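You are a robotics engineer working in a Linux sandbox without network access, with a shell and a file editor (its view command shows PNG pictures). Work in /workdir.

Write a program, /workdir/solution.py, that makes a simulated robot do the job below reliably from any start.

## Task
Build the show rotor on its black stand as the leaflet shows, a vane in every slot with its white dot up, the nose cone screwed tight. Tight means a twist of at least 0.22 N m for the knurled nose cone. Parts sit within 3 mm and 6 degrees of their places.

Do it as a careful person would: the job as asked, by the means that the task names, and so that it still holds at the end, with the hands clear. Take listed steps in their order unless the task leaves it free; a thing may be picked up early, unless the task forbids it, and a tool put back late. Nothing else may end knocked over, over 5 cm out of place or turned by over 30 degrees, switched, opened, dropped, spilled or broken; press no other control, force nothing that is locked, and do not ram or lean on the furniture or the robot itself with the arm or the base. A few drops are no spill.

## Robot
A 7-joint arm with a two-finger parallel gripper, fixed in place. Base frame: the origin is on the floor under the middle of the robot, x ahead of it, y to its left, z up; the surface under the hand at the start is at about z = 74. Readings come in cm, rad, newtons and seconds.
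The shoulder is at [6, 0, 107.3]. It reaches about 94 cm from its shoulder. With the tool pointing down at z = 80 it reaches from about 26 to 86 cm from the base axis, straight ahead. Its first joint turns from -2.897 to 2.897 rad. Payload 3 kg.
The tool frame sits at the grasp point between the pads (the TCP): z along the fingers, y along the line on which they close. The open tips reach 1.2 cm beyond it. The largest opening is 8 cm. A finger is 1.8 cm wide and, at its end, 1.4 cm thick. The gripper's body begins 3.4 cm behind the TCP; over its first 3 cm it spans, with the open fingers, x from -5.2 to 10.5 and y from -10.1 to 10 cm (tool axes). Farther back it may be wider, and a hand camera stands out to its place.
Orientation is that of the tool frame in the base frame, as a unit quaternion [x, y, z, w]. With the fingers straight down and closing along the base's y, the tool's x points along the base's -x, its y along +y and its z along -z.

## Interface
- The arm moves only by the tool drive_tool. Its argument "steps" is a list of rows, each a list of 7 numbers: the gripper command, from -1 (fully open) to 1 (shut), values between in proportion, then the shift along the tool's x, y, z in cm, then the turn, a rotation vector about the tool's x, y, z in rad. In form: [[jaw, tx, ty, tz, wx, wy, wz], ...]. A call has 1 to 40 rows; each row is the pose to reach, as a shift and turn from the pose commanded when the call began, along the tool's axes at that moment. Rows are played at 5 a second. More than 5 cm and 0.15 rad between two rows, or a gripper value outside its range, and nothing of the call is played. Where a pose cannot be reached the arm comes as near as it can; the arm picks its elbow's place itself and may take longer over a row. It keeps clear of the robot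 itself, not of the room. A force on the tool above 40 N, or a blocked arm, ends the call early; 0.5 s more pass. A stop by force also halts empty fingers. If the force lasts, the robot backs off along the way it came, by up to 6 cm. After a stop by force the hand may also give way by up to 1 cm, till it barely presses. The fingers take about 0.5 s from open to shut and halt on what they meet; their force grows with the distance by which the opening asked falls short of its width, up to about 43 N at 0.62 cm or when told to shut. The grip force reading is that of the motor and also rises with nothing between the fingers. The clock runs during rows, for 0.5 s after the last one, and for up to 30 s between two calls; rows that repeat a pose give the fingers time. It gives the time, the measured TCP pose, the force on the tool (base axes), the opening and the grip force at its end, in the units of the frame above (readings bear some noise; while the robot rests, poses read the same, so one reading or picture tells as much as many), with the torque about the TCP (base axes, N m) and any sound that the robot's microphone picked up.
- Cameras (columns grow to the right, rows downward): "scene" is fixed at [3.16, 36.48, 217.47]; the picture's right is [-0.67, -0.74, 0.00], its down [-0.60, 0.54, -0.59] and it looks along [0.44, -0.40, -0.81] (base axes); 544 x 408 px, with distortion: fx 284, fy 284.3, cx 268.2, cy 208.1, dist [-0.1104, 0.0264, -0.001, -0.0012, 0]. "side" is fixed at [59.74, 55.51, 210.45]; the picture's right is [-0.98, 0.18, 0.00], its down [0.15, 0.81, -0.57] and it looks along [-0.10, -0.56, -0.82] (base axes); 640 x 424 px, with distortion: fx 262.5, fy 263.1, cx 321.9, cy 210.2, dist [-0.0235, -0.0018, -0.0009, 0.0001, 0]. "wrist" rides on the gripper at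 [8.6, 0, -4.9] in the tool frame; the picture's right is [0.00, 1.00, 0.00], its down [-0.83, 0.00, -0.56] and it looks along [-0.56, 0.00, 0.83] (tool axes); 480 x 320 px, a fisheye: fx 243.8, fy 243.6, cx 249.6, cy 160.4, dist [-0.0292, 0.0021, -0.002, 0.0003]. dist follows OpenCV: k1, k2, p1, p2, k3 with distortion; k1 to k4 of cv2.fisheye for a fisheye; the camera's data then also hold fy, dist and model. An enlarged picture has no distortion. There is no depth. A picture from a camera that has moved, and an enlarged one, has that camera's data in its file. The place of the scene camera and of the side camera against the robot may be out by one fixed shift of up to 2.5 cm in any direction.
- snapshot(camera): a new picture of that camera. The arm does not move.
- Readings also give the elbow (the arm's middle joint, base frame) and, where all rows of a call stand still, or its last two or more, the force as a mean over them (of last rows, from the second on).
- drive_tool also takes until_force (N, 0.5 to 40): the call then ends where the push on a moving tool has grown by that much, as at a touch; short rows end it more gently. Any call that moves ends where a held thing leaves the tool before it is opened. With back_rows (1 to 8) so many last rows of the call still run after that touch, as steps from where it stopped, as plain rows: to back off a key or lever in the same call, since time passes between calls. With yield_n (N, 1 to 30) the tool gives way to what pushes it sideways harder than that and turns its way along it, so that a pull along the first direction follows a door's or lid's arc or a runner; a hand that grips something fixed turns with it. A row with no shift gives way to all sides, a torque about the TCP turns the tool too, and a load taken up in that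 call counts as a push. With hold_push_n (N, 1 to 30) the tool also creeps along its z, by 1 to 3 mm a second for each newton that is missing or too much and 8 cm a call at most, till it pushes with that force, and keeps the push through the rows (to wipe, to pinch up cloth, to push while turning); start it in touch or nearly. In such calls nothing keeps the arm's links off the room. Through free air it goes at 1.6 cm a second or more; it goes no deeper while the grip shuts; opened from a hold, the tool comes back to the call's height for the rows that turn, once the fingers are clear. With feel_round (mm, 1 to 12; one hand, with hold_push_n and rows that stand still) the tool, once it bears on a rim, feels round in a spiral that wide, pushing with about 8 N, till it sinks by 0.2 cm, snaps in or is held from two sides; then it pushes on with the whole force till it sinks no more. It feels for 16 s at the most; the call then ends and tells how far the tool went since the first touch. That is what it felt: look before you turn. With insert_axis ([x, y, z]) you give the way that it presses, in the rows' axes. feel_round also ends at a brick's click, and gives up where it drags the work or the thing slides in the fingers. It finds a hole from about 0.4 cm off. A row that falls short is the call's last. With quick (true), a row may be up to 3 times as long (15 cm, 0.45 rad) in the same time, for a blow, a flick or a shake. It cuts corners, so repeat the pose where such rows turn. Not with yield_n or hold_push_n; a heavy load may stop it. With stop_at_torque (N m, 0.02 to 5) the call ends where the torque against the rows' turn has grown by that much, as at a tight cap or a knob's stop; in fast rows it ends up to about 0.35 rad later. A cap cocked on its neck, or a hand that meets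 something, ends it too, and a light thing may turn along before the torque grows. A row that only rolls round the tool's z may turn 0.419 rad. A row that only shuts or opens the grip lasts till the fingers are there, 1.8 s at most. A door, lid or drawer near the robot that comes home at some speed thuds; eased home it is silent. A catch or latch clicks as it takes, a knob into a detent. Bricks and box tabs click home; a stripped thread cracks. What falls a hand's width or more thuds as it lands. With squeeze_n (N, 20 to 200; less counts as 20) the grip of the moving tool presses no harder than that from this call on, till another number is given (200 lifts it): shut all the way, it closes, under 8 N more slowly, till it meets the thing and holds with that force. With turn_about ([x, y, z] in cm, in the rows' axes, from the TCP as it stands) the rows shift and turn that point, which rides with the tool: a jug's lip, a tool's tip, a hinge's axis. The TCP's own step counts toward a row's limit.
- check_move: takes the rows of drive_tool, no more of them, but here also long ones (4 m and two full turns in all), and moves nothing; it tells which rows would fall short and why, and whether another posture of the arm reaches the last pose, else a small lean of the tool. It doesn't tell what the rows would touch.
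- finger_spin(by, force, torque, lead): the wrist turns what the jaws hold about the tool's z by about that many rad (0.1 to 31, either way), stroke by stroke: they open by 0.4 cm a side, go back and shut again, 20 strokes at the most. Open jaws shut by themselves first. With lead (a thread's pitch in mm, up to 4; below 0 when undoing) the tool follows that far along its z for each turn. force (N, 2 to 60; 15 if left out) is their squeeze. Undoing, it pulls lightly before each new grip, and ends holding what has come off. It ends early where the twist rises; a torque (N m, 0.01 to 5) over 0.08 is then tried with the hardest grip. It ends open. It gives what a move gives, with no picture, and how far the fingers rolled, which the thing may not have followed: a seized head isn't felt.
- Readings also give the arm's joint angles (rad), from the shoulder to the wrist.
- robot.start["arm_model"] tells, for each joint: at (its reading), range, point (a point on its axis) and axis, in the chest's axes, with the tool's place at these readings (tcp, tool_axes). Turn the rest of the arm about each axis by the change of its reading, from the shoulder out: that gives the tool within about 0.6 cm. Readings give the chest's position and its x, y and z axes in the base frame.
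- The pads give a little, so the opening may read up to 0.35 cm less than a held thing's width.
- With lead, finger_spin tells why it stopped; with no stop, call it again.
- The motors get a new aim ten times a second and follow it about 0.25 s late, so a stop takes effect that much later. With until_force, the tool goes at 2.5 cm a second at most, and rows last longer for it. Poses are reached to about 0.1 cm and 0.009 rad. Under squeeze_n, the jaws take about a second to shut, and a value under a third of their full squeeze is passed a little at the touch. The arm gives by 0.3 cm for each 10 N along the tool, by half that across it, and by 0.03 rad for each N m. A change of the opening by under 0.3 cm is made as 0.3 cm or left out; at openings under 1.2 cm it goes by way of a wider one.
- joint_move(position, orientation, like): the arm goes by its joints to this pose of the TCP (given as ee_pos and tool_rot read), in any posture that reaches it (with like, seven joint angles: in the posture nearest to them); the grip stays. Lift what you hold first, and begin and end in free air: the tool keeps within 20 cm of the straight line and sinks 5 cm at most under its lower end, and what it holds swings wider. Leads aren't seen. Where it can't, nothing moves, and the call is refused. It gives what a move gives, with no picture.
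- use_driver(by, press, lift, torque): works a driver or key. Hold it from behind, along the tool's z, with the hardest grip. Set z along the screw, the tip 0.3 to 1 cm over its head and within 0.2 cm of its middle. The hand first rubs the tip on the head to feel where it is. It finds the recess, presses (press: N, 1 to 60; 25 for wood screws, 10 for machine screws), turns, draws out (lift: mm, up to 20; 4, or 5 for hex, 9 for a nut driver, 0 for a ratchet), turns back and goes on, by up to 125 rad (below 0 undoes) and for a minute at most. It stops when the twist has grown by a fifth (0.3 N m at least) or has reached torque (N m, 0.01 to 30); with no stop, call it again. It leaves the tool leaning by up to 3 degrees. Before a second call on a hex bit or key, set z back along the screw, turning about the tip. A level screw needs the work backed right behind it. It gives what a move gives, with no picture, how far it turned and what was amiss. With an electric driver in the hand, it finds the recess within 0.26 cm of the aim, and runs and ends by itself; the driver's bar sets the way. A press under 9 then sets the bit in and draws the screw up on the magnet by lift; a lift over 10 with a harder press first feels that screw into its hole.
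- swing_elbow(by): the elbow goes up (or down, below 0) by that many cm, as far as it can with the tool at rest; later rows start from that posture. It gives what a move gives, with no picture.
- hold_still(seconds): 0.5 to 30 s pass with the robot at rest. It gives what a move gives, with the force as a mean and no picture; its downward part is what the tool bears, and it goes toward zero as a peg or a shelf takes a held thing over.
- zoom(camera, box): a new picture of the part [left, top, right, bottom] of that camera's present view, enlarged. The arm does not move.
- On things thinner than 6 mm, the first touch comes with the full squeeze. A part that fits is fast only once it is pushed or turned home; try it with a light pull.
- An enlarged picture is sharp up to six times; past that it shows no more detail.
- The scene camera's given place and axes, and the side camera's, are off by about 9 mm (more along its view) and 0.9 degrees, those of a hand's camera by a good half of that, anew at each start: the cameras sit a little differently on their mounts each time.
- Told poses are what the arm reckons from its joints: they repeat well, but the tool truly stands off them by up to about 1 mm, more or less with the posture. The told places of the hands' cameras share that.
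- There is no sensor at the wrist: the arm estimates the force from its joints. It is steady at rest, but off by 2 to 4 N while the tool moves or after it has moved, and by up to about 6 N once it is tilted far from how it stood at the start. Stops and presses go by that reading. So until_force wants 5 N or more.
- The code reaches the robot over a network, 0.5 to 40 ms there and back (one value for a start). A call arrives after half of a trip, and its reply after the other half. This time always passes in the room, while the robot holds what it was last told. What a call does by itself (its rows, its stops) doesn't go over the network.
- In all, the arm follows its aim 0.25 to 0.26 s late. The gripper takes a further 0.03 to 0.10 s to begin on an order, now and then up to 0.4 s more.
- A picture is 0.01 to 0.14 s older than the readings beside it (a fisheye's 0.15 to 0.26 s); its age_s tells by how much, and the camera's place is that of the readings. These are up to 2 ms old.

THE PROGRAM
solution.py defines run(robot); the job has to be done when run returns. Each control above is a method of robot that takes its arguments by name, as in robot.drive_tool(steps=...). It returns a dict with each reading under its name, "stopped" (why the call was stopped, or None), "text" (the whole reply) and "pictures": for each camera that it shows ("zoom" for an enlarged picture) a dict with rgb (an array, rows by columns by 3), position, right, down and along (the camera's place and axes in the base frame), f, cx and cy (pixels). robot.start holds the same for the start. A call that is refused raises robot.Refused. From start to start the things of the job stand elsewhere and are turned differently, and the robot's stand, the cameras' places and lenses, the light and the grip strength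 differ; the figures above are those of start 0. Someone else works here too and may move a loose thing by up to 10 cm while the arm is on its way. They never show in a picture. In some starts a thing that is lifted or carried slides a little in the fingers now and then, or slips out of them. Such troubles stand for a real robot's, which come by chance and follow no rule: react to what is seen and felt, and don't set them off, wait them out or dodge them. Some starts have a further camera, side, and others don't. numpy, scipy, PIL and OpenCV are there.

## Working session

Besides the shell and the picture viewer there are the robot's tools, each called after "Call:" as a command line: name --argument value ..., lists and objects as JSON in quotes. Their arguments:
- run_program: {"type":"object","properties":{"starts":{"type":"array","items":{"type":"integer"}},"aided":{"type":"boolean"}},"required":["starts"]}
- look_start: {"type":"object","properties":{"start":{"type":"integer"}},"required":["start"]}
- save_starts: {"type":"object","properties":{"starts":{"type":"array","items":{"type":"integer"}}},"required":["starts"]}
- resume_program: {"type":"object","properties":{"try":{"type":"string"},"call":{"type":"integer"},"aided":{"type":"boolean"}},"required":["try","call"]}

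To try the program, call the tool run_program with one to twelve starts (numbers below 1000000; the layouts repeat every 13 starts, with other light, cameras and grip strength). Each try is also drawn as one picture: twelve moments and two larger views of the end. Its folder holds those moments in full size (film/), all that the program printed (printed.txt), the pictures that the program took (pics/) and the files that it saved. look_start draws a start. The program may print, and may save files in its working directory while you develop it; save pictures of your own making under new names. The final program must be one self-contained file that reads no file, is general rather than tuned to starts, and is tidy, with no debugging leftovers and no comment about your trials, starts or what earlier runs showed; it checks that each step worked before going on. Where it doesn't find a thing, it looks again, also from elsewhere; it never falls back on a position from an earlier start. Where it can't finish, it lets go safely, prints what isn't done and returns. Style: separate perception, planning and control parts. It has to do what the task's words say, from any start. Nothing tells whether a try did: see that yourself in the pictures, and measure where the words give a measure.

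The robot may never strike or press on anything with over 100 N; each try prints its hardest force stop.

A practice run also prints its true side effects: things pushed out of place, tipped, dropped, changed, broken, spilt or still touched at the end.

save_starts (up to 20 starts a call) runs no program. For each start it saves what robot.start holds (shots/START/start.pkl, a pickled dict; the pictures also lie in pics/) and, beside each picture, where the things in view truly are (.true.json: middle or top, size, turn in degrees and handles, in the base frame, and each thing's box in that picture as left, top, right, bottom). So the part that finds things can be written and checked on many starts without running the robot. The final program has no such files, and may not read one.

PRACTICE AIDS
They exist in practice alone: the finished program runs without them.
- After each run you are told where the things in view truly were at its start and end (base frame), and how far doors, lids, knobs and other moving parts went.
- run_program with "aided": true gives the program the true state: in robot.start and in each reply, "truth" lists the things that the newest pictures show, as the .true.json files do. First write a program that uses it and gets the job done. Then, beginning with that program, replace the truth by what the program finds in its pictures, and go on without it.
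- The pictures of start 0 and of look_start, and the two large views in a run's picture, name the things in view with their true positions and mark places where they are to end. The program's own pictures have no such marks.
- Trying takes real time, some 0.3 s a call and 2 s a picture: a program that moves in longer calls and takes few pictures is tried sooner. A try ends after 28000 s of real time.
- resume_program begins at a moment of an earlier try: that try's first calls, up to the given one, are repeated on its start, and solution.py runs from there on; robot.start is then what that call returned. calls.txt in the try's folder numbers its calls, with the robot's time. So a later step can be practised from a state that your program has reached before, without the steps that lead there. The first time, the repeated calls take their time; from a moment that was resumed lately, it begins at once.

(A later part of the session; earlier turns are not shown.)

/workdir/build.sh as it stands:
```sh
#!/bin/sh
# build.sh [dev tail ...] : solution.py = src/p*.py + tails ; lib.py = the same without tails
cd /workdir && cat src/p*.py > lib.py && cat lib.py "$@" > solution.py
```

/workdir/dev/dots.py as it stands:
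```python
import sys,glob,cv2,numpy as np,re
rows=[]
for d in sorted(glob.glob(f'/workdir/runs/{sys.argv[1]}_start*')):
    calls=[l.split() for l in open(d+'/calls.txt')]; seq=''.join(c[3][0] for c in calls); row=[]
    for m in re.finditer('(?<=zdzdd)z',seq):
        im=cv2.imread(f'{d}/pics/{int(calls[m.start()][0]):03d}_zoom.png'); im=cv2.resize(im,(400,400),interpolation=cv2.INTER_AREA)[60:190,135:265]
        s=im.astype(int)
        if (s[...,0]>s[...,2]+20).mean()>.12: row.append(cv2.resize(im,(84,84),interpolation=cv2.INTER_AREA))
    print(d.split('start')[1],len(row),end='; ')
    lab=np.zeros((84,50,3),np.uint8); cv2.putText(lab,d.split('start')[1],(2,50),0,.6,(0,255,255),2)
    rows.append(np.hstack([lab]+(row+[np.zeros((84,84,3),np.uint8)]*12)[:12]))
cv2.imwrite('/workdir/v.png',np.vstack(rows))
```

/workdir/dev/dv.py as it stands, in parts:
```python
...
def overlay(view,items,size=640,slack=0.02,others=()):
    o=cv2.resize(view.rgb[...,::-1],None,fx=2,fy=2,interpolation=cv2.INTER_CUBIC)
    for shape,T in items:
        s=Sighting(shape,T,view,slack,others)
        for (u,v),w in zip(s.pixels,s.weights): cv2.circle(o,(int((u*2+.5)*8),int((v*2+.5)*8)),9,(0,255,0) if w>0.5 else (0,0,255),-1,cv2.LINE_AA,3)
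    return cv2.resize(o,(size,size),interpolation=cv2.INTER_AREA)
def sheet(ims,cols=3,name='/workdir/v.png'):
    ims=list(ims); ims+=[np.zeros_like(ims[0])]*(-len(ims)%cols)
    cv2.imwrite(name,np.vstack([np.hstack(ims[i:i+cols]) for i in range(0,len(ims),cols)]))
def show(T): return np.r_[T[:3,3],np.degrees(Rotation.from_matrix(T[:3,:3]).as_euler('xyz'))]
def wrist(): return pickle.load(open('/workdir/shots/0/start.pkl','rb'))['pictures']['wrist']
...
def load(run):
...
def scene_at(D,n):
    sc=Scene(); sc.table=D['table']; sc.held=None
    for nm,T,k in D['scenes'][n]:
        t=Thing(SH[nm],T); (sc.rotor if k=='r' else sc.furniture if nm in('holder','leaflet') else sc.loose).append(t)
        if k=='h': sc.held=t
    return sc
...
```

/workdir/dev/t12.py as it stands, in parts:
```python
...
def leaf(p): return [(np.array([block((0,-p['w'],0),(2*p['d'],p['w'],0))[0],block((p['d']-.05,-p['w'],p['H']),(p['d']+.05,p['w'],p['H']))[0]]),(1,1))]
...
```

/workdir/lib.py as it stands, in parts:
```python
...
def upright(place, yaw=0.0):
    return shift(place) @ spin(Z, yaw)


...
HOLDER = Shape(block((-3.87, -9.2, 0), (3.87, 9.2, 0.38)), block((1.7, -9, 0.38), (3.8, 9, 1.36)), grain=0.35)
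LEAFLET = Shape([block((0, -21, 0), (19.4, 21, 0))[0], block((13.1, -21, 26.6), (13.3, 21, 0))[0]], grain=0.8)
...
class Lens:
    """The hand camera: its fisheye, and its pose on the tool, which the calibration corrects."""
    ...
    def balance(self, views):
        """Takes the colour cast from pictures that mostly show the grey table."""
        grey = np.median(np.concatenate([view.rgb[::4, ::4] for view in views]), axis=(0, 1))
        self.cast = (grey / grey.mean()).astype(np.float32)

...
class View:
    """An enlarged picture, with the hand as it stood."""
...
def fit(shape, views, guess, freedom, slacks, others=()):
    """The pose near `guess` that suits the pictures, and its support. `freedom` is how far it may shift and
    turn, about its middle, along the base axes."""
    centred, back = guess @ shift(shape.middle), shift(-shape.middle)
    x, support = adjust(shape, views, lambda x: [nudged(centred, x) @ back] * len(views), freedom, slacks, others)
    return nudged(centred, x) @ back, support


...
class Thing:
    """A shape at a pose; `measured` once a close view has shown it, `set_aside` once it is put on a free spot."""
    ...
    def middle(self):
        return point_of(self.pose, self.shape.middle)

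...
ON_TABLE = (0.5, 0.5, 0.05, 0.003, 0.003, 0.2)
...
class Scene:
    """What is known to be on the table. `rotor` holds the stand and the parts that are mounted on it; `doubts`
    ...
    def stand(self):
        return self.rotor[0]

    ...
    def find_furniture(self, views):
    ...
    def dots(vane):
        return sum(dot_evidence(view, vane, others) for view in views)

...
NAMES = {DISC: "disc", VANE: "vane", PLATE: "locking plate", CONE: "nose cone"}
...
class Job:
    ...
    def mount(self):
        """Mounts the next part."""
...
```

View /workdir/v.png

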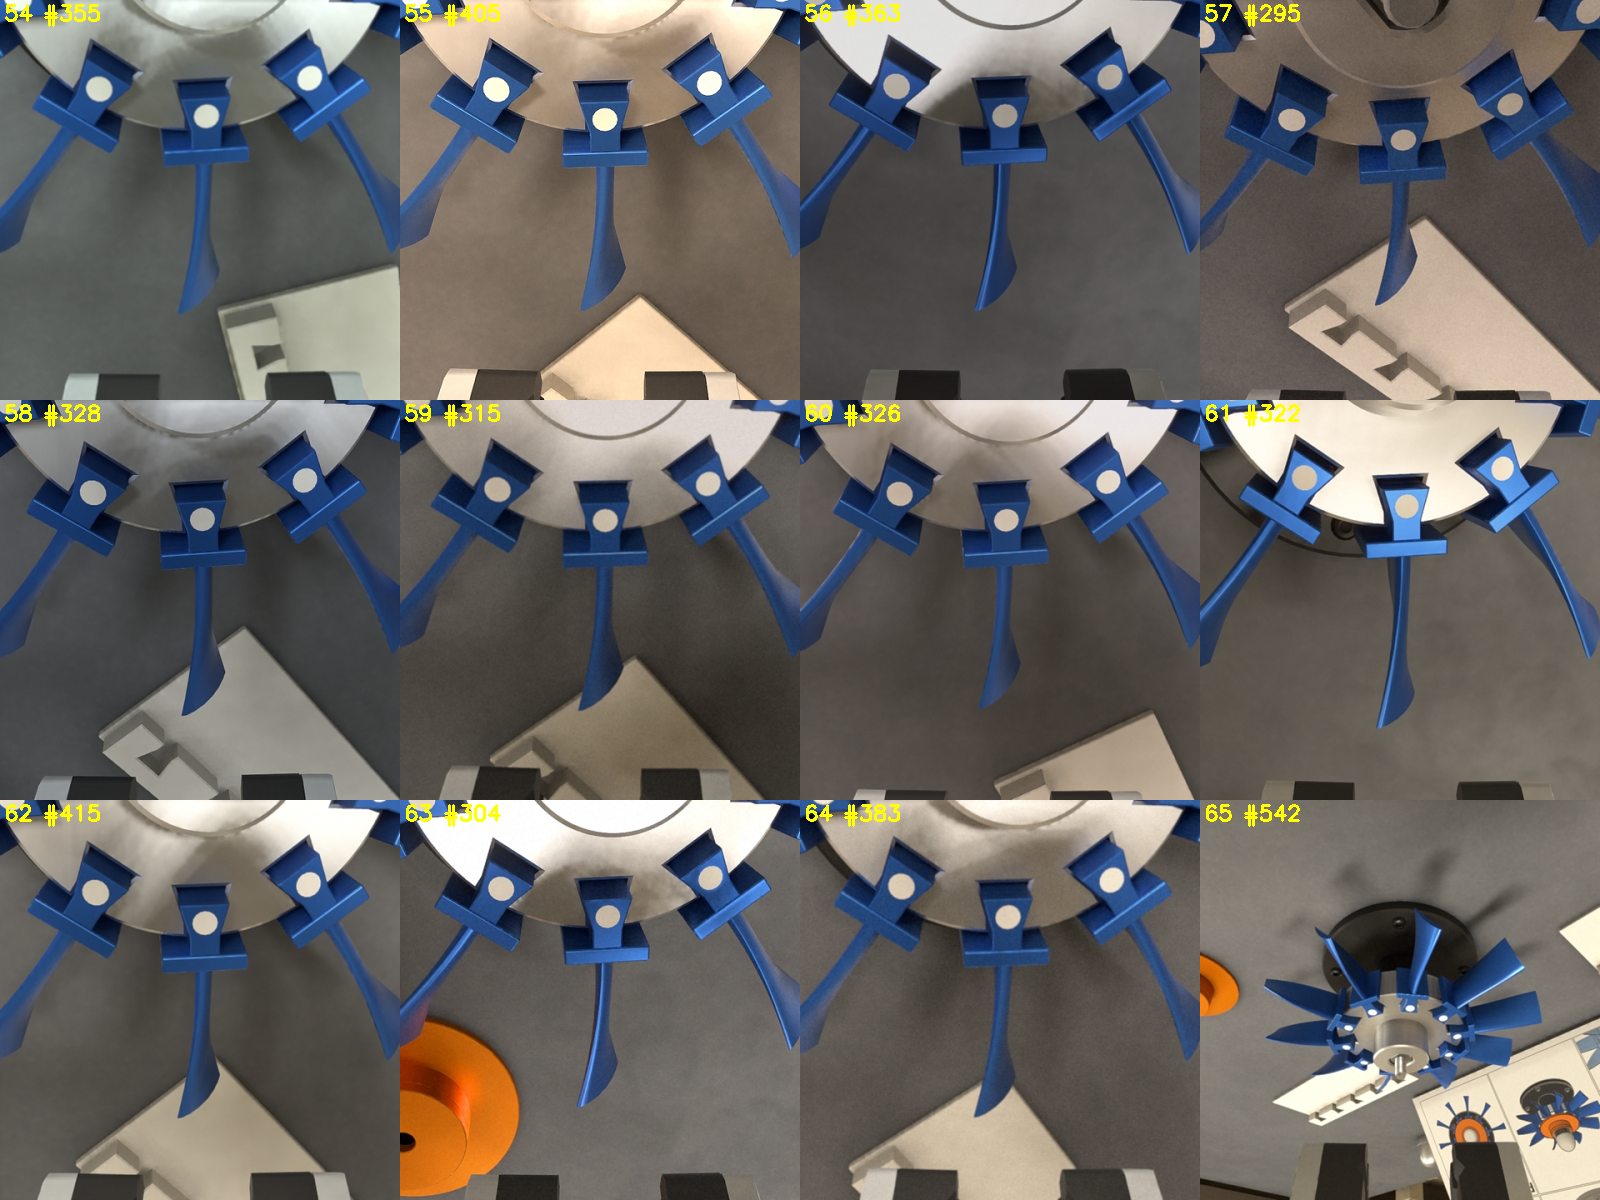

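```bash
cd /workdir; python3 - <<'E'
s=open('dev/dots.py').read()
s=s.replace("""cv2.imread(f'{d}/pics/{int(calls[m.start()][0]):03d}_zoom.png')""","cv2.imread(sorted(glob.glob(d+'/pics/*_zoom.png'))[seq[:m.start()].count('z')])")
open('dev/dots.py','w').write(s)
E
python3 dev/dots.py 045
```

```text
54 10; 55 10; 56 10; 57 10; 58 10; 59 10; 60 10; 61 10; 62 10; 63 10; 64 10; 65 10; 
```

View /workdir/v.png

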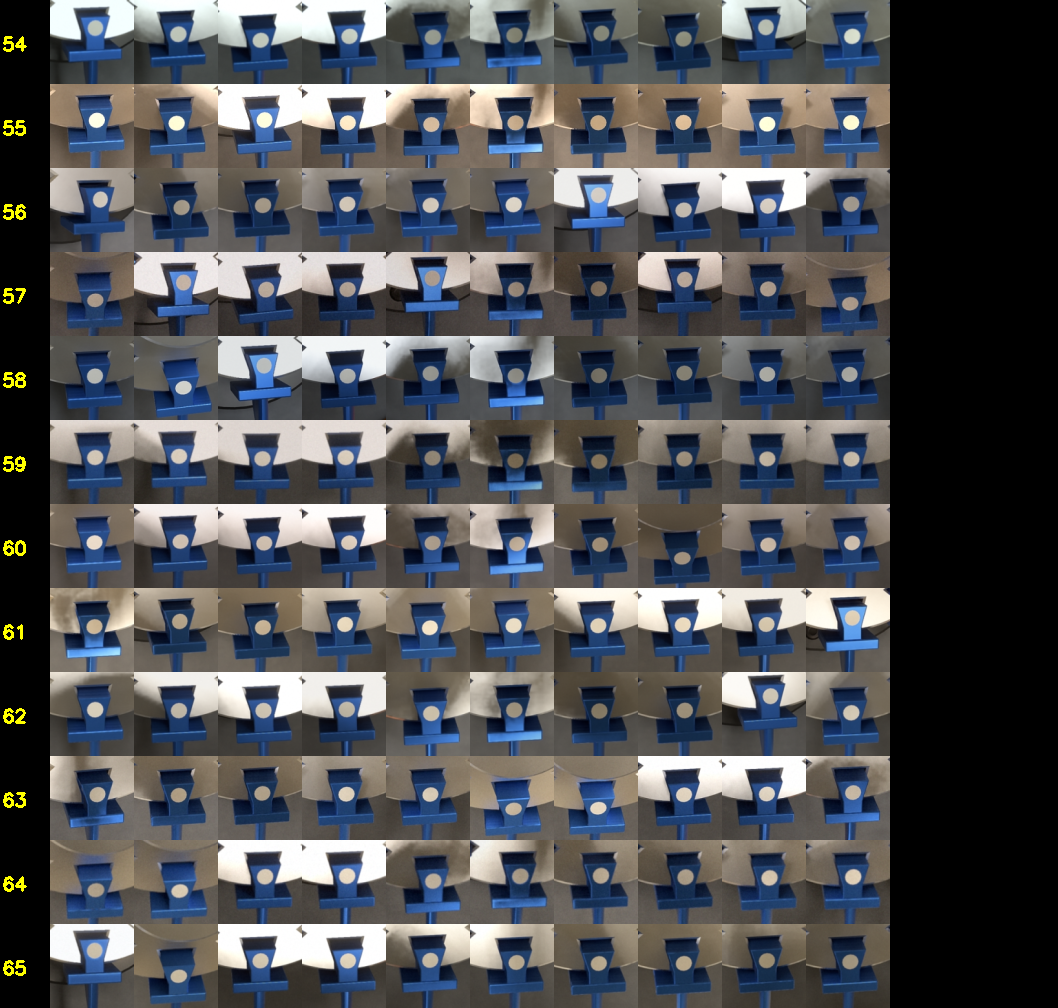

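```bash
cd /workdir; ./build.sh dev/hooks.py; cmp lib.py solution_045.py && echo same
```

```text
same
```

Call:
run_program --starts '[55,56,59]' --aided true

```text
start 55: the program ran to its end; ended at 936 s after 492 calls; force stops 0; side effects: none; picture: runs/046_start55/film.png
truly, at the start (base frame, cm): slotted rotor disc middle [41.6, 30.1, 76.1], turned 66.0 degrees; locking plate middle [48.0, -3.4, 75.0], turned 35.0 degrees; rotor vane middle [78.4, 49.5, 75.2], turned -74.0 degrees; rotor vane middle [66.5, 30.6, 75.6], turned 132.0 degrees; rotor vane middle [66.9, 36.0, 75.6], turned 180.0 degrees; rotor vane middle [57.6, 27.4, 75.2], turned 155.0 degrees; rotor vane middle [57.9, 44.5, 75.2], turned -52.0 degrees; rotor vane middle [67.7, 5.1, 75.2], turned 157.0 degrees; rotor vane middle [58.1, -10.8, 75.2], turned 87.0 degrees; rotor vane middle [68.1, 16.9, 75.2], turned -55.0 degrees; rotor vane middle [81.0, -10.3, 75.2], turned -9.0 degrees; rotor vane middle [49.2, -15.1, 75.2], turned -1.0 degrees; knurled nose cone middle [69.5, -22.5, 76.1], turned 17.0 degrees; vane holder middle [67.4, 36.0, 74.7], turned -90.0 degrees
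truly, at the end (base frame, cm): slotted rotor disc middle [57.5, 16.0, 81.1], turned 92.0 degrees; locking plate middle [57.6, 16.0, 82.8], turned 55.0 degrees; rotor vane middle [61.2, 21.4, 80.5], turned 55.0 degrees; rotor vane middle [51.3, 13.8, 80.5], turned -160.0 degrees; rotor vane middle [53.8, 10.6, 80.5], turned -124.0 degrees; rotor vane middle [53.5, 21.2, 80.5], turned 128.0 degrees; rotor vane middle [61.5, 10.8, 80.5], turned -53.0 degrees; rotor vane middle [57.3, 22.6, 80.5], turned 92.0 degrees; rotor vane middle [57.7, 9.5, 80.5], turned -89.0 degrees; rotor vane middle [51.2, 17.9, 80.5], turned 164.0 degrees; rotor vane middle [63.7, 18.2, 80.5], turned 19.0 degrees; rotor vane middle [63.8, 14.2, 80.5], turned -16.0 degrees; knurled nose cone middle [57.5, 16.0, 85.9], turned -105.0 degrees; vane holder middle [67.4, 36.4, 74.7], turned -89.0 degrees; vane holder middle [67.5, -5.9, 74.7], turned -90.0 degrees; show rotor leaflet middle [94.0, 13.3, 87.3], turned -77.0 degrees
Setback: the fingers hold no vane.
Setback: the nose cone is not where it was.
Setback: the nose cone is not where it was.
Setback: the arm did not arrive (stopped in row 5: the held thing left the tool).
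The rotor is built and its nose cone is tight.

start 56: the program ran to its end; ended at 685 s after 381 calls; force stops 0; side effects: none; picture: runs/046_start56/film.png
truly, at the start (base frame, cm): slotted rotor disc middle [49.8, 55.3, 76.1], turned 172.0 degrees; locking plate middle [55.8, 35.1, 75.0], turned -88.0 degrees; rotor vane middle [74.4, 39.2, 75.2], turned 80.0 degrees; rotor vane middle [74.7, 25.6, 75.2], turned -112.0 degrees; rotor vane middle [75.5, 55.9, 75.2], turned 66.0 degrees; rotor vane middle [65.2, 36.8, 75.6], turned -52.0 degrees; rotor vane middle [63.4, 24.6, 75.2], turned 129.0 degrees; rotor vane middle [73.6, 1.4, 75.2], turned -137.0 degrees; rotor vane middle [66.5, -15.4, 75.2], turned -101.0 degrees; rotor vane middle [55.2, 0.7, 75.2], turned -57.0 degrees; rotor vane middle [60.9, -5.0, 75.4], turned 100.0 degrees; rotor vane middle [75.1, 10.9, 75.2], turned -87.0 degrees; knurled nose cone middle [47.5, 22.1, 76.1], turned -129.0 degrees
truly, at the end (base frame, cm): slotted rotor disc middle [57.5, 21.0, 81.1], turned 90.0 degrees; locking plate middle [57.5, 21.0, 82.8], turned 34.0 degrees; rotor vane middle [57.5, 27.6, 80.5], turned 90.0 degrees; rotor vane middle [57.6, 14.4, 80.5], turned -90.0 degrees; rotor vane middle [53.7, 15.6, 80.5], turned -126.0 degrees; rotor vane middle [61.4, 26.3, 80.5], turned 54.0 degrees; rotor vane middle [63.8, 23.1, 80.5], turned 18.0 degrees; rotor vane middle [53.6, 26.3, 80.5], turned 126.0 degrees; rotor vane middle [51.3, 18.9, 80.5], turned -162.0 degrees; rotor vane middle [63.8, 19.0, 80.5], turned -18.0 degrees; rotor vane middle [51.3, 23.0, 80.5], turned 162.0 degrees; rotor vane middle [61.4, 15.7, 80.5], turned -54.0 degrees; knurled nose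 cone middle [57.5, 21.0, 85.9], turned -35.0 degrees; vane holder middle [65.9, 2.4, 74.7], turned -92.0 degrees; vane holder middle [66.1, 41.4, 74.7], turned -90.0 degrees; show rotor leaflet middle [88.5, 22.2, 87.3], turned -91.0 degrees
The rotor is built and its nose cone is tight.

start 59: the program ran to its end; ended at 2093 s after 643 calls; force stops 0; side effects: none; picture: runs/046_start59/film.png
truly, at the start (base frame, cm): slotted rotor disc middle [55.6, -6.3, 76.1], turned -94.0 degrees; locking plate middle [63.6, -59.1, 75.0], turned 3.0 degrees; rotor vane middle [78.3, 16.4, 75.2], turned -161.0 degrees; rotor vane middle [84.5, 8.8, 75.2], turned 93.0 degrees; rotor vane middle [73.4, -21.5, 75.2], turned -33.0 degrees; rotor vane middle [53.2, -17.2, 75.2], turned -57.0 degrees; rotor vane middle [71.9, -6.2, 75.6], turned 180.0 degrees; rotor vane middle [55.1, -29.2, 75.2], turned 15.0 degrees; rotor vane middle [65.8, -35.2, 75.2], turned -85.0 degrees; rotor vane middle [48.4, -38.3, 75.2], turned 134.0 degrees; rotor vane middle [57.3, -36.4, 75.2], turned 71.0 degrees; rotor vane middle [79.1, -34.5, 75.2], turned -81.0 degrees; knurled nose cone middle [48.4, -52.3, 76.1], turned 145.0 degrees; vane holder middle [72.4, -39.0, 74.7], turned -90.0 degrees
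truly, at the end (base frame, cm): slotted rotor disc middle [59.8, -12.3, 78.4], turned -101.0 degrees; locking plate middle [63.6, -59.1, 75.0], turned 3.0 degrees; rotor vane middle [78.3, 16.4, 75.2], turned -161.0 degrees; rotor vane middle [84.5, 8.8, 75.2], turned 93.0 degrees; rotor vane middle [73.4, -21.5, 75.2], turned -33.0 degrees; rotor vane middle [41.6, -19.0, 75.2], turned -28.0 degrees; rotor vane middle [71.9, -6.2, 75.6], turned 180.0 degrees; rotor vane middle [55.1, -29.2, 75.2], turned 15.0 degrees; rotor vane middle [65.8, -35.2, 75.2], turned -85.0 degrees; rotor vane middle [48.4, -38.3, 75.2], turned 134.0 degrees; rotor vane middle [57.3, -36.4, 75.2], turned 71.0 degrees; rotor vane middle [79.1, -34.5, 75.2], turned -81.0 degrees; knurled nose cone middle [48.4, -52.3, 76.1], turned 145.0 degrees
Setback: the arm did not arrive (the held thing left the tool).
Setback: no part can be taken.
Setback: the disc is not where it was.
Setback: the disc is not where it was.
Setback: the disc was not found.
Setback: the disc was not found.
Setback: the disc was not found.
Setback: the disc was not found.
Setback: the disc was not found.
Setback: the disc is not where it was.
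Setback: the disc was not found.
Setback: the disc was not found.
Setback: the disc was not found.
Setback: the disc was not found.
Gave up: the same step failed again and again. Not done: mounting the disc, mounting the vane, mounting the vane, mounting the vane, mounting the vane, mounting the vane, mounting the vane, mounting the vane, mounting the vane, mounting the vane, mounting the vane, mounting the locking plate, mounting the nose cone, tightening the nose cone.
```

```bash
cd /workdir; cp solution_045.py solution.py; cut -c1-200 runs/046_start59/dev.txt | head -70; echo; grep -n "survey\|!!\|line \|swing" runs/046_start55/dev.txt | cut -c1-220; ls -la --time-style=full-iso runs/046_start*/printed.txt runs/046_start*/pics/000_scene.png runs/046_start*/log.pkl
```

```text
[26] cal 62.54 -18.99 74.01 -0.2 -0.0 90.3
[72] survey #23 v(85,9) v(58,-36) v(55,-29) v(78,17) v(74,-22) v(79,-35) v(66,-35) v(53,-17) v(49,-38) v(72,-6) p(64,-59) d(56,-6) c(49,-52) l(94,-19) h(73,-39) h(73,1)
[97]  #24 inspect vane True 51.47 -14.35 74.04 0.8 0.7 -56.8 sup 0.79
[106]  #25 grip 2.89 -0.01 1.56 -4.7 -10.6 179.8 w 0.42 sup 0.70 z 7.11
[106]  set down
[109]  #26 grip 2.90 -0.01 1.56 -4.7 -10.6 179.8 w 0.42 sup 0.75 z 4.02
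[117]  #27 inspect disc True 55.58 -6.40 74.03 -0.5 -0.1 86.3 sup 0.73>0.75(6)
[124]  #28 grip 0.02 -0.07 3.51 -0.3 -0.5 93.6 w 3.77 sup 0.72 z 7.05
[127]   swing the held thing left the tool; the commanded pose is now the measured one off [-1.49  3.13 -1.02  0.    0.   -0.02] q [-0.24  0.32 -0.04  2.12  0.02  0.71 -0.34] like [-0.32  0.35  0.    
[127] !! #28 the arm did not arrive (the held thing left the tool) <carry travel swing expect> 0.72
[131]  #29 MOUNTED 1 NO sup 0.17>0.18(13)
[149] !! #34 a viewpoint is out of reach <persist take_stock face_rotor travel> 
[237] survey #50 v(85,9) v(55,-29) v(58,-36) v(74,-22) v(78,17) v(79,-35) v(48,-38) v(66,-35) v(42,-19) v(72,-6) p(64,-59) d(60,-13) c(49,-52) l(94,-19) h(73,-39) h(73,1)
[237]   no grasp disc 60.32 -13.01 74.03 0.0 -0.0 11.0
[237] !! #50 no part can be taken <advance mount fetch choose> 
[270]  #51 MOUNTED 1 NO sup 0.17>0.18(13)
[386] survey #73 v(85,9) v(58,-36) v(55,-29) v(74,-22) v(78,17) v(79,-35) v(66,-35) v(48,-38) v(42,-19) v(72,-6) p(64,-59) d(73,-4) c(49,-52) l(94,-19) h(73,-39) h(73,1)
[420]  #74 inspect disc False 72.74 -3.91 73.99 0.0 0.0 -4.0 sup 0.17>0.37(54)
[420] !! #74 the disc is not where it was <pick approach inspect> 
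[438]  #75 MOUNTED 1 NO sup 0.17>0.18(13)
[550] survey #97 v(85,9) v(58,-36) v(55,-29) v(74,-22) v(78,17) v(79,-35) v(48,-38) v(66,-35) v(42,-19) v(72,-6) p(64,-59) d(73,-34) c(49,-52) l(94,-19) h(73,-39) h(73,1)
[584]  #98 inspect disc False 73.14 -34.21 74.01 0.0 0.0 11.8 sup 0.16>0.34(54)
[584] !! #98 the disc is not where it was <pick approach inspect> 
[599]  #99 MOUNTED 1 NO sup 0.17>0.18(13)
[618] !! #104 a viewpoint is out of reach <persist take_stock face_rotor travel> 
[704] survey #120 v(85,9) v(58,-36) v(55,-29) v(74,-22) v(78,17) v(79,-35) v(66,-35) v(49,-38) v(42,-19) v(72,-6) p(64,-59) c(49,-52) l(94,-19) h(73,-39) h(73,1)
[704] !! #120 the disc was not found <persist advance mount fetch> 
[738]  #121 MOUNTED 1 NO sup 0.17>0.17(13)
[856] survey #143 v(85,9) v(58,-36) v(55,-29) v(74,-22) v(78,17) v(79,-35) v(48,-38) v(66,-35) v(42,-19) v(72,-6) p(64,-59) c(49,-52) l(94,-19) h(73,-39) h(73,1)
[856] !! #143 the disc was not found <persist advance mount fetch> 
[891]  #144 MOUNTED 1 NO sup 0.16>0.17(13)
[1001] survey #166 v(85,9) v(58,-36) v(55,-29) v(74,-22) v(78,16) v(79,-35) v(48,-38) v(66,-35) v(42,-19) v(72,-6) p(64,-59) c(49,-52) l(94,-19) h(73,-39) h(73,1)
[1001] !! #166 the disc was not found <persist advance mount fetch> 
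[1035]  #167 MOUNTED 1 NO sup 0.17>0.18(13)
[1053] !! #172 a viewpoint is out of reach <persist take_stock face_rotor travel> 
[1144] survey #188 v(85,9) v(58,-36) v(55,-29) v(74,-22) v(78,16) v(79,-35) v(66,-35) v(48,-38) v(42,-19) v(72,-6) p(64,-59) c(49,-52) l(94,-19) h(73,-39) h(73,1)
[1144] !! #188 the disc was not found <persist advance mount fetch> 
[1178]  #189 MOUNTED 1 NO sup 0.18>0.18(13)
[1300] survey #211 v(85,9) v(55,-29) v(58,-37) v(78,16) v(74,-22) v(79,-35) v(66,-36) v(48,-39) v(42,-19) v(72,-6) p(64,-59) c(49,-52) l(94,-19) h(73,-39) h(73,1)
[1300] !! #211 the disc was not found <persist advance mount fetch> 
[1334]  #212 MOUNTED 1 NO sup 0.16>0.17(13)
[1447] survey #234 v(85,9) v(58,-36) v(55,-29) v(74,-21) v(78,16) v(79,-35) v(66,-35) v(48,-38) v(42,-19) v(72,-6) p(64,-59) d(78,-35) c(49,-52) l(94,-19) h(73,-39) h(73,1)
[1483]  #235 inspect disc False 77.87 -35.24 73.98 0.0 -0.0 -0.2 sup 0.17>0.37(54)
[1483] !! #235 the disc is not where it was <pick approach inspect> 
[1505]  #236 MOUNTED 1 NO sup 0.17>0.18(13)
[1526] !! #241 a viewpoint is out of reach <persist take_stock face_rotor travel> 
[1616] survey #257 v(85,9) v(58,-36) v(55,-29) v(74,-22) v(78,17) v(49,-38) v(66,-35) v(42,-19) v(79,-35) v(72,-6) p(64,-59) c(49,-52) l(94,-19) h(73,-39) h(73,1)
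[1616] !! #257 the disc was not found <persist advance mount fetch> 
[1649]  #258 MOUNTED 1 NO sup 0.17>0.20(13)
[1767] survey #280 v(85,9) v(58,-36) v(55,-29) v(74,-22) v(78,17) v(48,-38) v(66,-35) v(42,-19) v(79,-35) v(72,-6) p(64,-59) c(49,-52) l(94,-19) h(73,-39) h(73,1)
[1767] !! #280 the disc was not found <persist advance mount fetch> 
[1802]  #281 MOUNTED 1 NO sup 0.16>0.17(13)
[1916] survey #303 v(85,9) v(58,-36) v(55,-29) v(74,-22) v(78,17) v(48,-38) v(66,-35) v(42,-19) v(79,-35) v(72,-6) p(64,-59) c(49,-52) l(94,-19) h(73,-39) h(73,1)
[1916] !! #303 the disc was not found <persist advance mount fetch> 
[1950]  #304 MOUNTED 1 NO sup 0.16>0.18(13)
[1971] !! #309 a viewpoint is out of reach <persist take_stock face_rotor travel> 
[2060] survey #325 v(85,9) v(58,-36) v(55,-29) v(74,-22) v(78,16) v(48,-38) v(66,-35) v(42,-19) v(79,-35) v(72,-6) p(64,-59) c(49,-52) l(94,-19) h(73,-39) h(73,1)
[2060] !! #325 the disc was not found <persist advance mount fetch> 
[2060] !! #325 the same step failed again and again <run run build persist> 

2:[24] survey #11 v(68,5) v(57,28) v(78,50) v(81,-10) v(67,31) v(58,-10) v(68,17) v(58,45) v(67,36) v(49,-15) p(48,-3) d(41,30) c(76,-2) l(99,34) h(67,36) h(67,-6)
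20:[120] !! #25 the fingers hold no vane <pick check_grip> 0.76
22:[140] !! #31 a viewpoint is out of reach <persist take_stock face_rotor travel> 
23:[148] survey #35 v(49,32) v(68,5) v(81,-10) v(78,50) v(58,-11) v(51,37) v(58,45) v(49,-15) v(67,36) v(36,16) p(48,-3) c(76,-2) l(99,34) h(67,36) h(67,-6)
52:[249]   line stopped in row 9: the force on the tool changed by off [ 0.03  0.01  0.08  0.   -0.    0.  ] F [-1.7 -2.5 -0.2] T [0.23, -0.16, -0.04] q [ 0.3   0.3  -0.04  2.52 -0.47  0.2  -2.72]
115:[464] !! #111 the nose cone is not where it was <pick approach inspect> 
118:[489] !! #117 a viewpoint is out of reach <persist take_stock face_rotor travel> 
119:[497] survey #121 c(82,-4) h(67,37) h(95,25)
123:[512] !! #123 the nose cone is not where it was <pick approach inspect> 
126:[596] survey #140 c(69,-22) l(95,14) h(67,36) h(67,-6)
128:[640]   line stopped in row 5: the held thing left the tool; th off [-0.05  0.01 -0.12 -0.   -0.   -0.  ] F [-0.6 -3.3 -1.2] T [0.45, -0.02, 0.08] q [-0.32  0.68 -0.02  1.76 -0.05  0.66  0.53]
129:[640] !! #141 the arm did not arrive (stopped in row 5: the held thing left the tool) <pick withdraw expect> 0.46>0.70(7)
132:[677] survey #154 c(69,-21) l(95,14) h(67,36) h(67,-6)
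138:[728]   line stopped in row 9: the force on the tool changed by off [-0.01 -0.06  0.79 -0.   -0.   -0.  ] F [-0.8 -2.7 -1.7] T [0.47, 0.05, 0.09] q [0.29 0.31 0.01 2.26 0.   0.57 0.1 ]
-rw-r--r-- 1 agent agent  53460190 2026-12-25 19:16:07.139995064 +0000 runs/046_start55/log.pkl
-rw-r--r-- 1 agent agent    312169 1970-01-01 00:00:00.000000000 +0000 runs/046_start55/pics/000_scene.png
-rw-r--r-- 1 agent agent       252 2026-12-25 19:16:04.963995064 +0000 runs/046_start55/printed.txt
-rw-r--r-- 1 agent agent  27699455 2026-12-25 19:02:14.947995064 +0000 runs/046_start56/log.pkl
-rw-r--r-- 1 agent agent    385619 1970-01-01 00:00:00.000000000 +0000 runs/046_start56/pics/000_scene.png
-rw-r--r-- 1 agent agent        47 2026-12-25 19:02:11.047995064 +0000 runs/046_start56/printed.txt
-rw-r--r-- 1 agent agent 114263029 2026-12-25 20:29:12.523337091 +0000 runs/046_start59/log.pkl
-rw-r--r-- 1 agent agent    384585 1970-01-01 00:00:00.000000000 +0000 runs/046_start59/pics/000_scene.png
-rw-r--r-- 1 agent agent       853 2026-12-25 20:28:40.851337091 +0000 runs/046_start59/printed.txt
```

View /workdir/runs/046_start59/film.png

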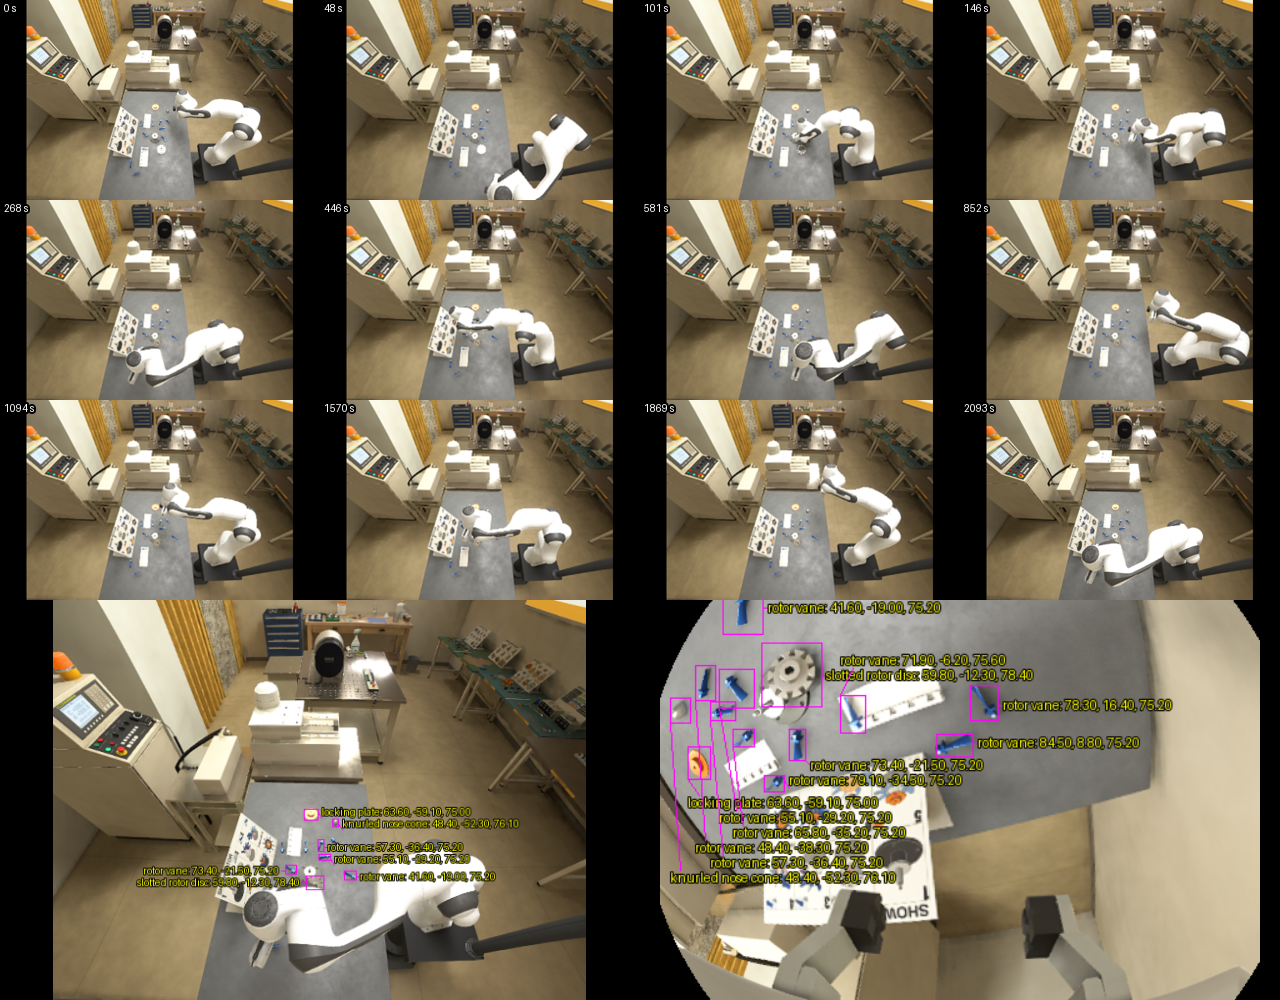

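```bash
cd /workdir/dev; python3 - <<'E'
from dv import *
D,L=load('046_start59'); ims=[cv2.resize(L[i].rgb[...,::-1],(400,400),interpolation=cv2.INTER_AREA) for i in (29,30,31,32,33,34)]
D,L=load('046_start55'); sc=scene_at(D,12)
for t in sc.furniture: print(NAMES[t.shape],show(t.pose),t.middle)
ims+=[overlay(L[i],[(t.shape,t.pose) for t in sc.furniture],400,slack=.2) for i in range(0,6)]
sheet(ims,4)
E
```

```text
leaflet [ 95.357  42.758  74.126  -0.03   -0.065 -70.938] [98.527 33.607 87.437]
holder [67.265 36.153 74.1    0.015  0.035 -0.049] [67.265 36.153 74.78 ]
holder [67.339 -5.796 74.087 -0.015  0.045 -0.008] [67.339 -5.796 74.767]
```

View /workdir/v.png

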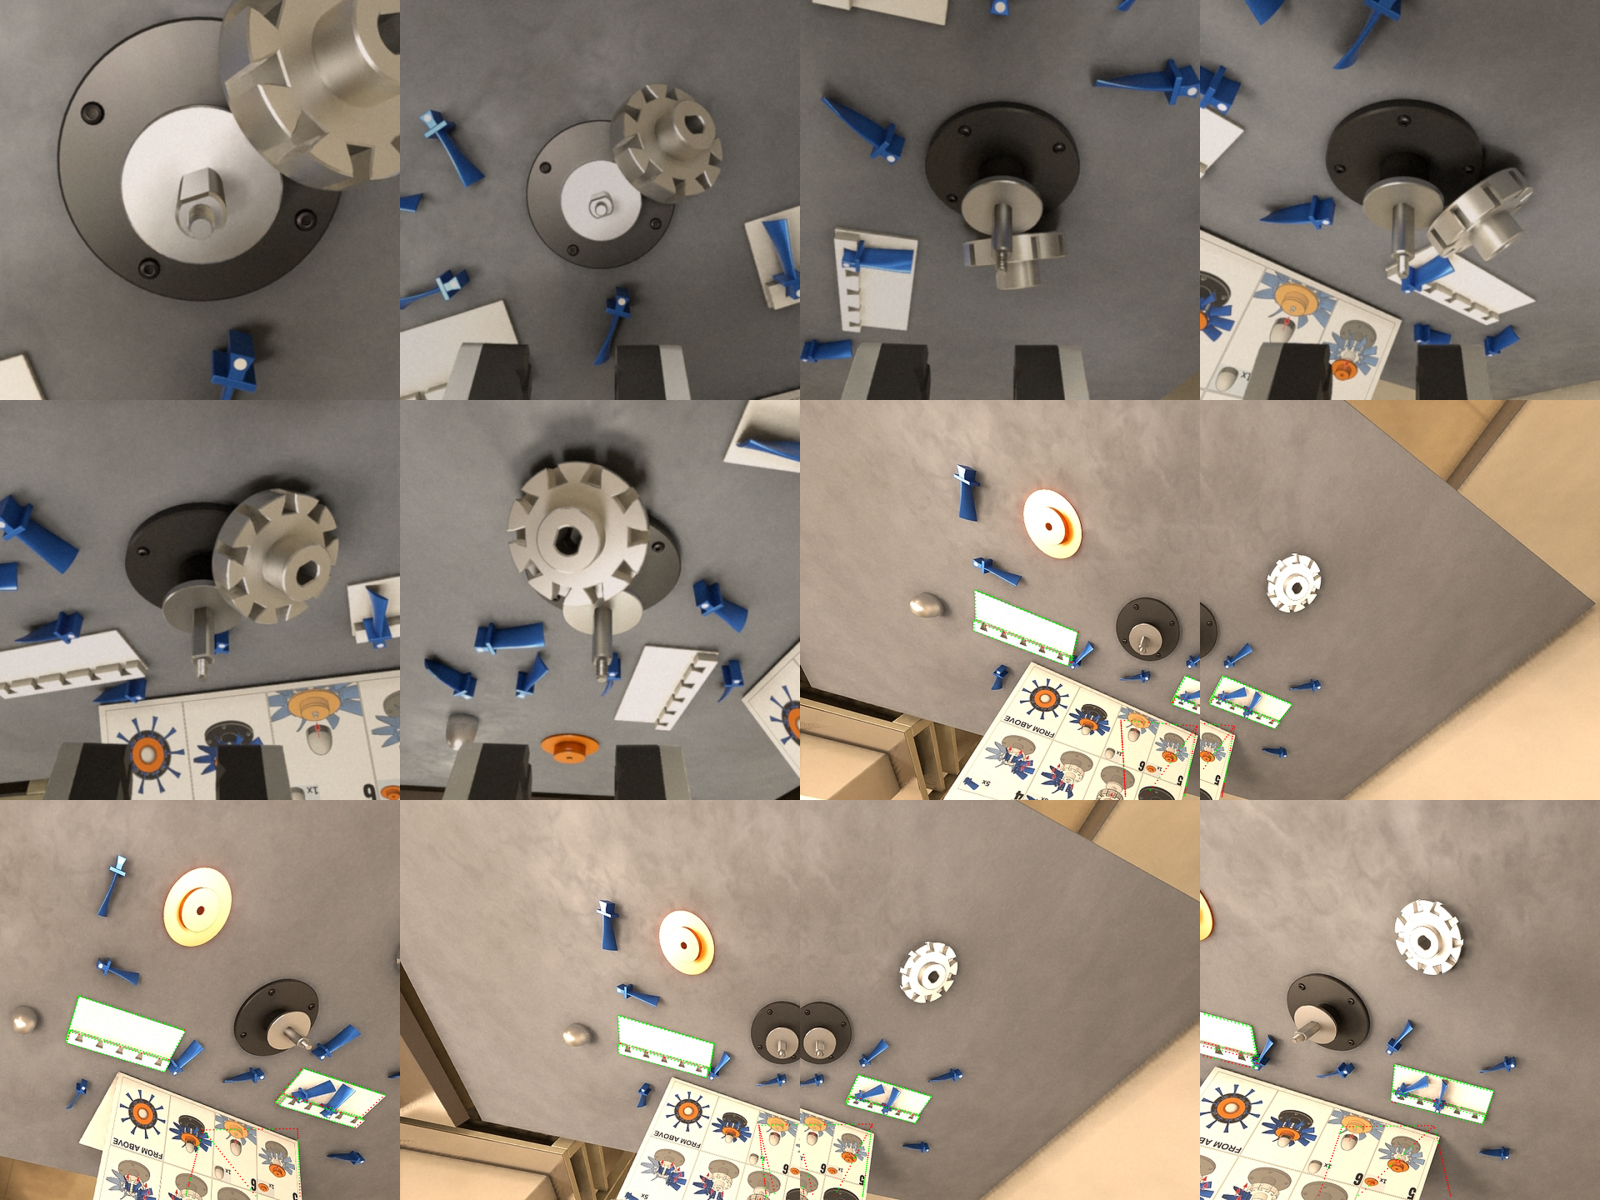

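```bash
cd /workdir; ./build.sh; cd dev; cat ../runs/045_start55/pics/002_zoom.json | head -c 600; echo; cat > mkleaf.py <<'E'
from dv import *
import glob,json
TR={2:(87.5,15.4),3:(88.4,15.5),4:(88.5,22.2),5:(90,13.9),6:(85.4,9.5),7:(93.2,-18.8),8:(98.4,-1.7),9:(93.9,-8.3),10:(71.3,66.5),11:(88.2,20.4),12:(95.8,23.7),0:(85.5,20.6),1:None}
ST={2:(57.5,16),3:(57.5,16),4:(57.5,21),5:(57.5,16),6:(57.5,16),7:(62.5,-19),8:(67.5,6),9:(62.5,1),10:(50.5,44.9),11:(57.5,16),12:(62.5,26),0:(57.5,16)}
out=[]
for f in sorted(glob.glob('/workdir/runs/0*/log.pkl')):
    run=f.split('/')[3]
    if run[:3] not in('014','015','021','034','044','046'): continue
    s=int(run.split('start')[1]); D,L=load(run); ii=[i for i in range(12) if D['log'][i]['tag']=='survey' and i>=2][:4]
    sc=scene_at(D,13); out.append((run,[L[i] for i in ii],sc.stand.pose,sc.table,TR[s%13]))
for d in sorted(glob.glob('/workdir/runs/045_start*')):
    s=int(d.split('start')[1]); lens=Lens(wrist()); V=[]
    for f in sorted(glob.glob(d+'/pics/*_zoom.png'))[2:6]:
        p=json.load(open(f[:-3]+'json')); p['rgb']=cv2.imread(f)[...,::-1].copy(); v=View(p,lens,np.zeros(3),8); v.tool[:3,3]=np.array(p['position'])-v.tool[:3,:3]@lens.mount[:3,3]; V.append(v)
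    lens.balance(V); out.append((d.split('/')[-1],V,upright((*ST[s%13],74)),74,TR[s%13]))
for o in out:
    for v in o[1]: v._blurred={}
pickle.dump(out,open('/tmp/leaf.pkl','wb')); print(len(out))
E
python3 mkleaf.py; cat > t64.py <<'E'
from dv import *
C=pickle.load(open('/tmp/leaf.pkl','rb'))[int(sys.argv[1])::2]
for run,V,st,table,tr in C:
    sc=Scene(); sc.table=table; sc.rotor=[Thing(STAND,st)]; t0=time.time(); sc.find_furniture(V); l=[t for t in sc.furniture if t.shape is LEAFLET]
    sup=lambda t:fit(t.shape,V,t.pose,ON_TABLE,(.12,),[])[1]
    print(run,'%s err %.1f sup %.2f'%(l[0].middle[:2].round(),np.linalg.norm(l[0].middle[:2]-(tr or l[0].middle[:2])),sup(l[0])) if l else 'none','| holders',' '.join('%.2f'%sup(t) for t in sc.furniture if t.shape is HOLDER),'%.1fs'%(time.time()-t0),flush=True)
E
python3 t64.py 0 > /tmp/a.txt & python3 t64.py 1 > /tmp/b.txt; wait; sort /tmp/a.txt /tmp/b.txt; sed -n '/^def hub_grasps/,/^def cup_grasps/p' ../src/p5_planning.py
```

```text
{"position": [38.24, 14.4, 124.41], "right": [-0.404, 0.9148, -0.0015], "down": [0.7294, 0.3232, 0.6029], "along": [0.552, 0.2424, -0.7978], "f": 307.2, "cx": 456.6, "cy": 375.7, "age_s": 0.188}
def hub_grasps(thing, table):
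    """Tool poses that take a round part across its hub; as for vane_grasps."""
    lean = lean_of(thing.pose)
    if thing.shape is CONE and lean > 0.8:
        return knurl_grasps(thing, table)
    if thing.shape is PLATE and lean > np.pi / 2:
        return cup_grasps(thing)
    yaw, pitch = spread(np.radians(np.arange(0, 360, 15)), np.radians([0, 12, -12, 24, 35, 45]))
    tools = fingers_down(yaw, pitch)
    tools[:, 2, 3] = HUB_FOOT[thing.shape] + 0.25 + tip_drop(tools)
    frame = thing.pose if lean > 0.05 else shift(thing.pose[:3, 3])
    return frame @ tools, 4 * np.abs(pitch), np.zeros(len(tools), bool)


def knurl_grasps(cone, table):
    """Tool poses that take the cone where it lies on its side; those that lean far to its nose can stand it up."""
    side, skew, pitch = spread([0, np.pi], np.radians([0, 12, -12]), np.radians([50, 44, -25, 0, 24]))
    tools = shift(point_of(cone.pose, 0.9 * Z)) @ fingers_down(heading(cone.pose[:3, 2]) + side + skew, pitch)
    turns_up = np.where(side == 0, pitch < -0.4, pitch > 0.7) & (skew == 0)
    tools[:, 2, 3] = np.maximum(tools[:, 2, 3], table + 0.25 + tip_drop(tools))
    return tools, DETOUR * (2 - turns_up) + 5 * np.abs(skew) + np.abs(pitch - 0.87) / 3, np.zeros(len(tools), bool)


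def cup_grasps(plate):Traceback (most recent call last):
  File "/workdir/dev/mkleaf.py", line 10, in <module>
    sc=scene_at(D,13); out.append((run,[L[i] for i in ii],sc.stand.pose,sc.table,TR[s%13]))
                                                          ^^^^^^^^
  File "/workdir/lib.py", line 894, in stand
    return self.rotor[0]
           ~~~~~~~~~~^^^
IndexError: list index out of range
Traceback (most recent call last):
  File "/workdir/dev/t64.py", line 2, in <module>
    C=pickle.load(open('/tmp/leaf.pkl','rb'))[int(sys.argv[1])::2]
                  ~~~~^^^^^^^^^^^^^^^^^^^^^^
FileNotFoundError: [Errno 2] No such file or directory: '/tmp/leaf.pkl'
Traceback (most recent call last):
  File "/workdir/dev/t64.py", line 2, in <module>
    C=pickle.load(open('/tmp/leaf.pkl','rb'))[int(sys.argv[1])::2]
                  ~~~~^^^^^^^^^^^^^^^^^^^^^^
FileNotFoundError: [Errno 2] No such file or directory: '/tmp/leaf.pkl'
```

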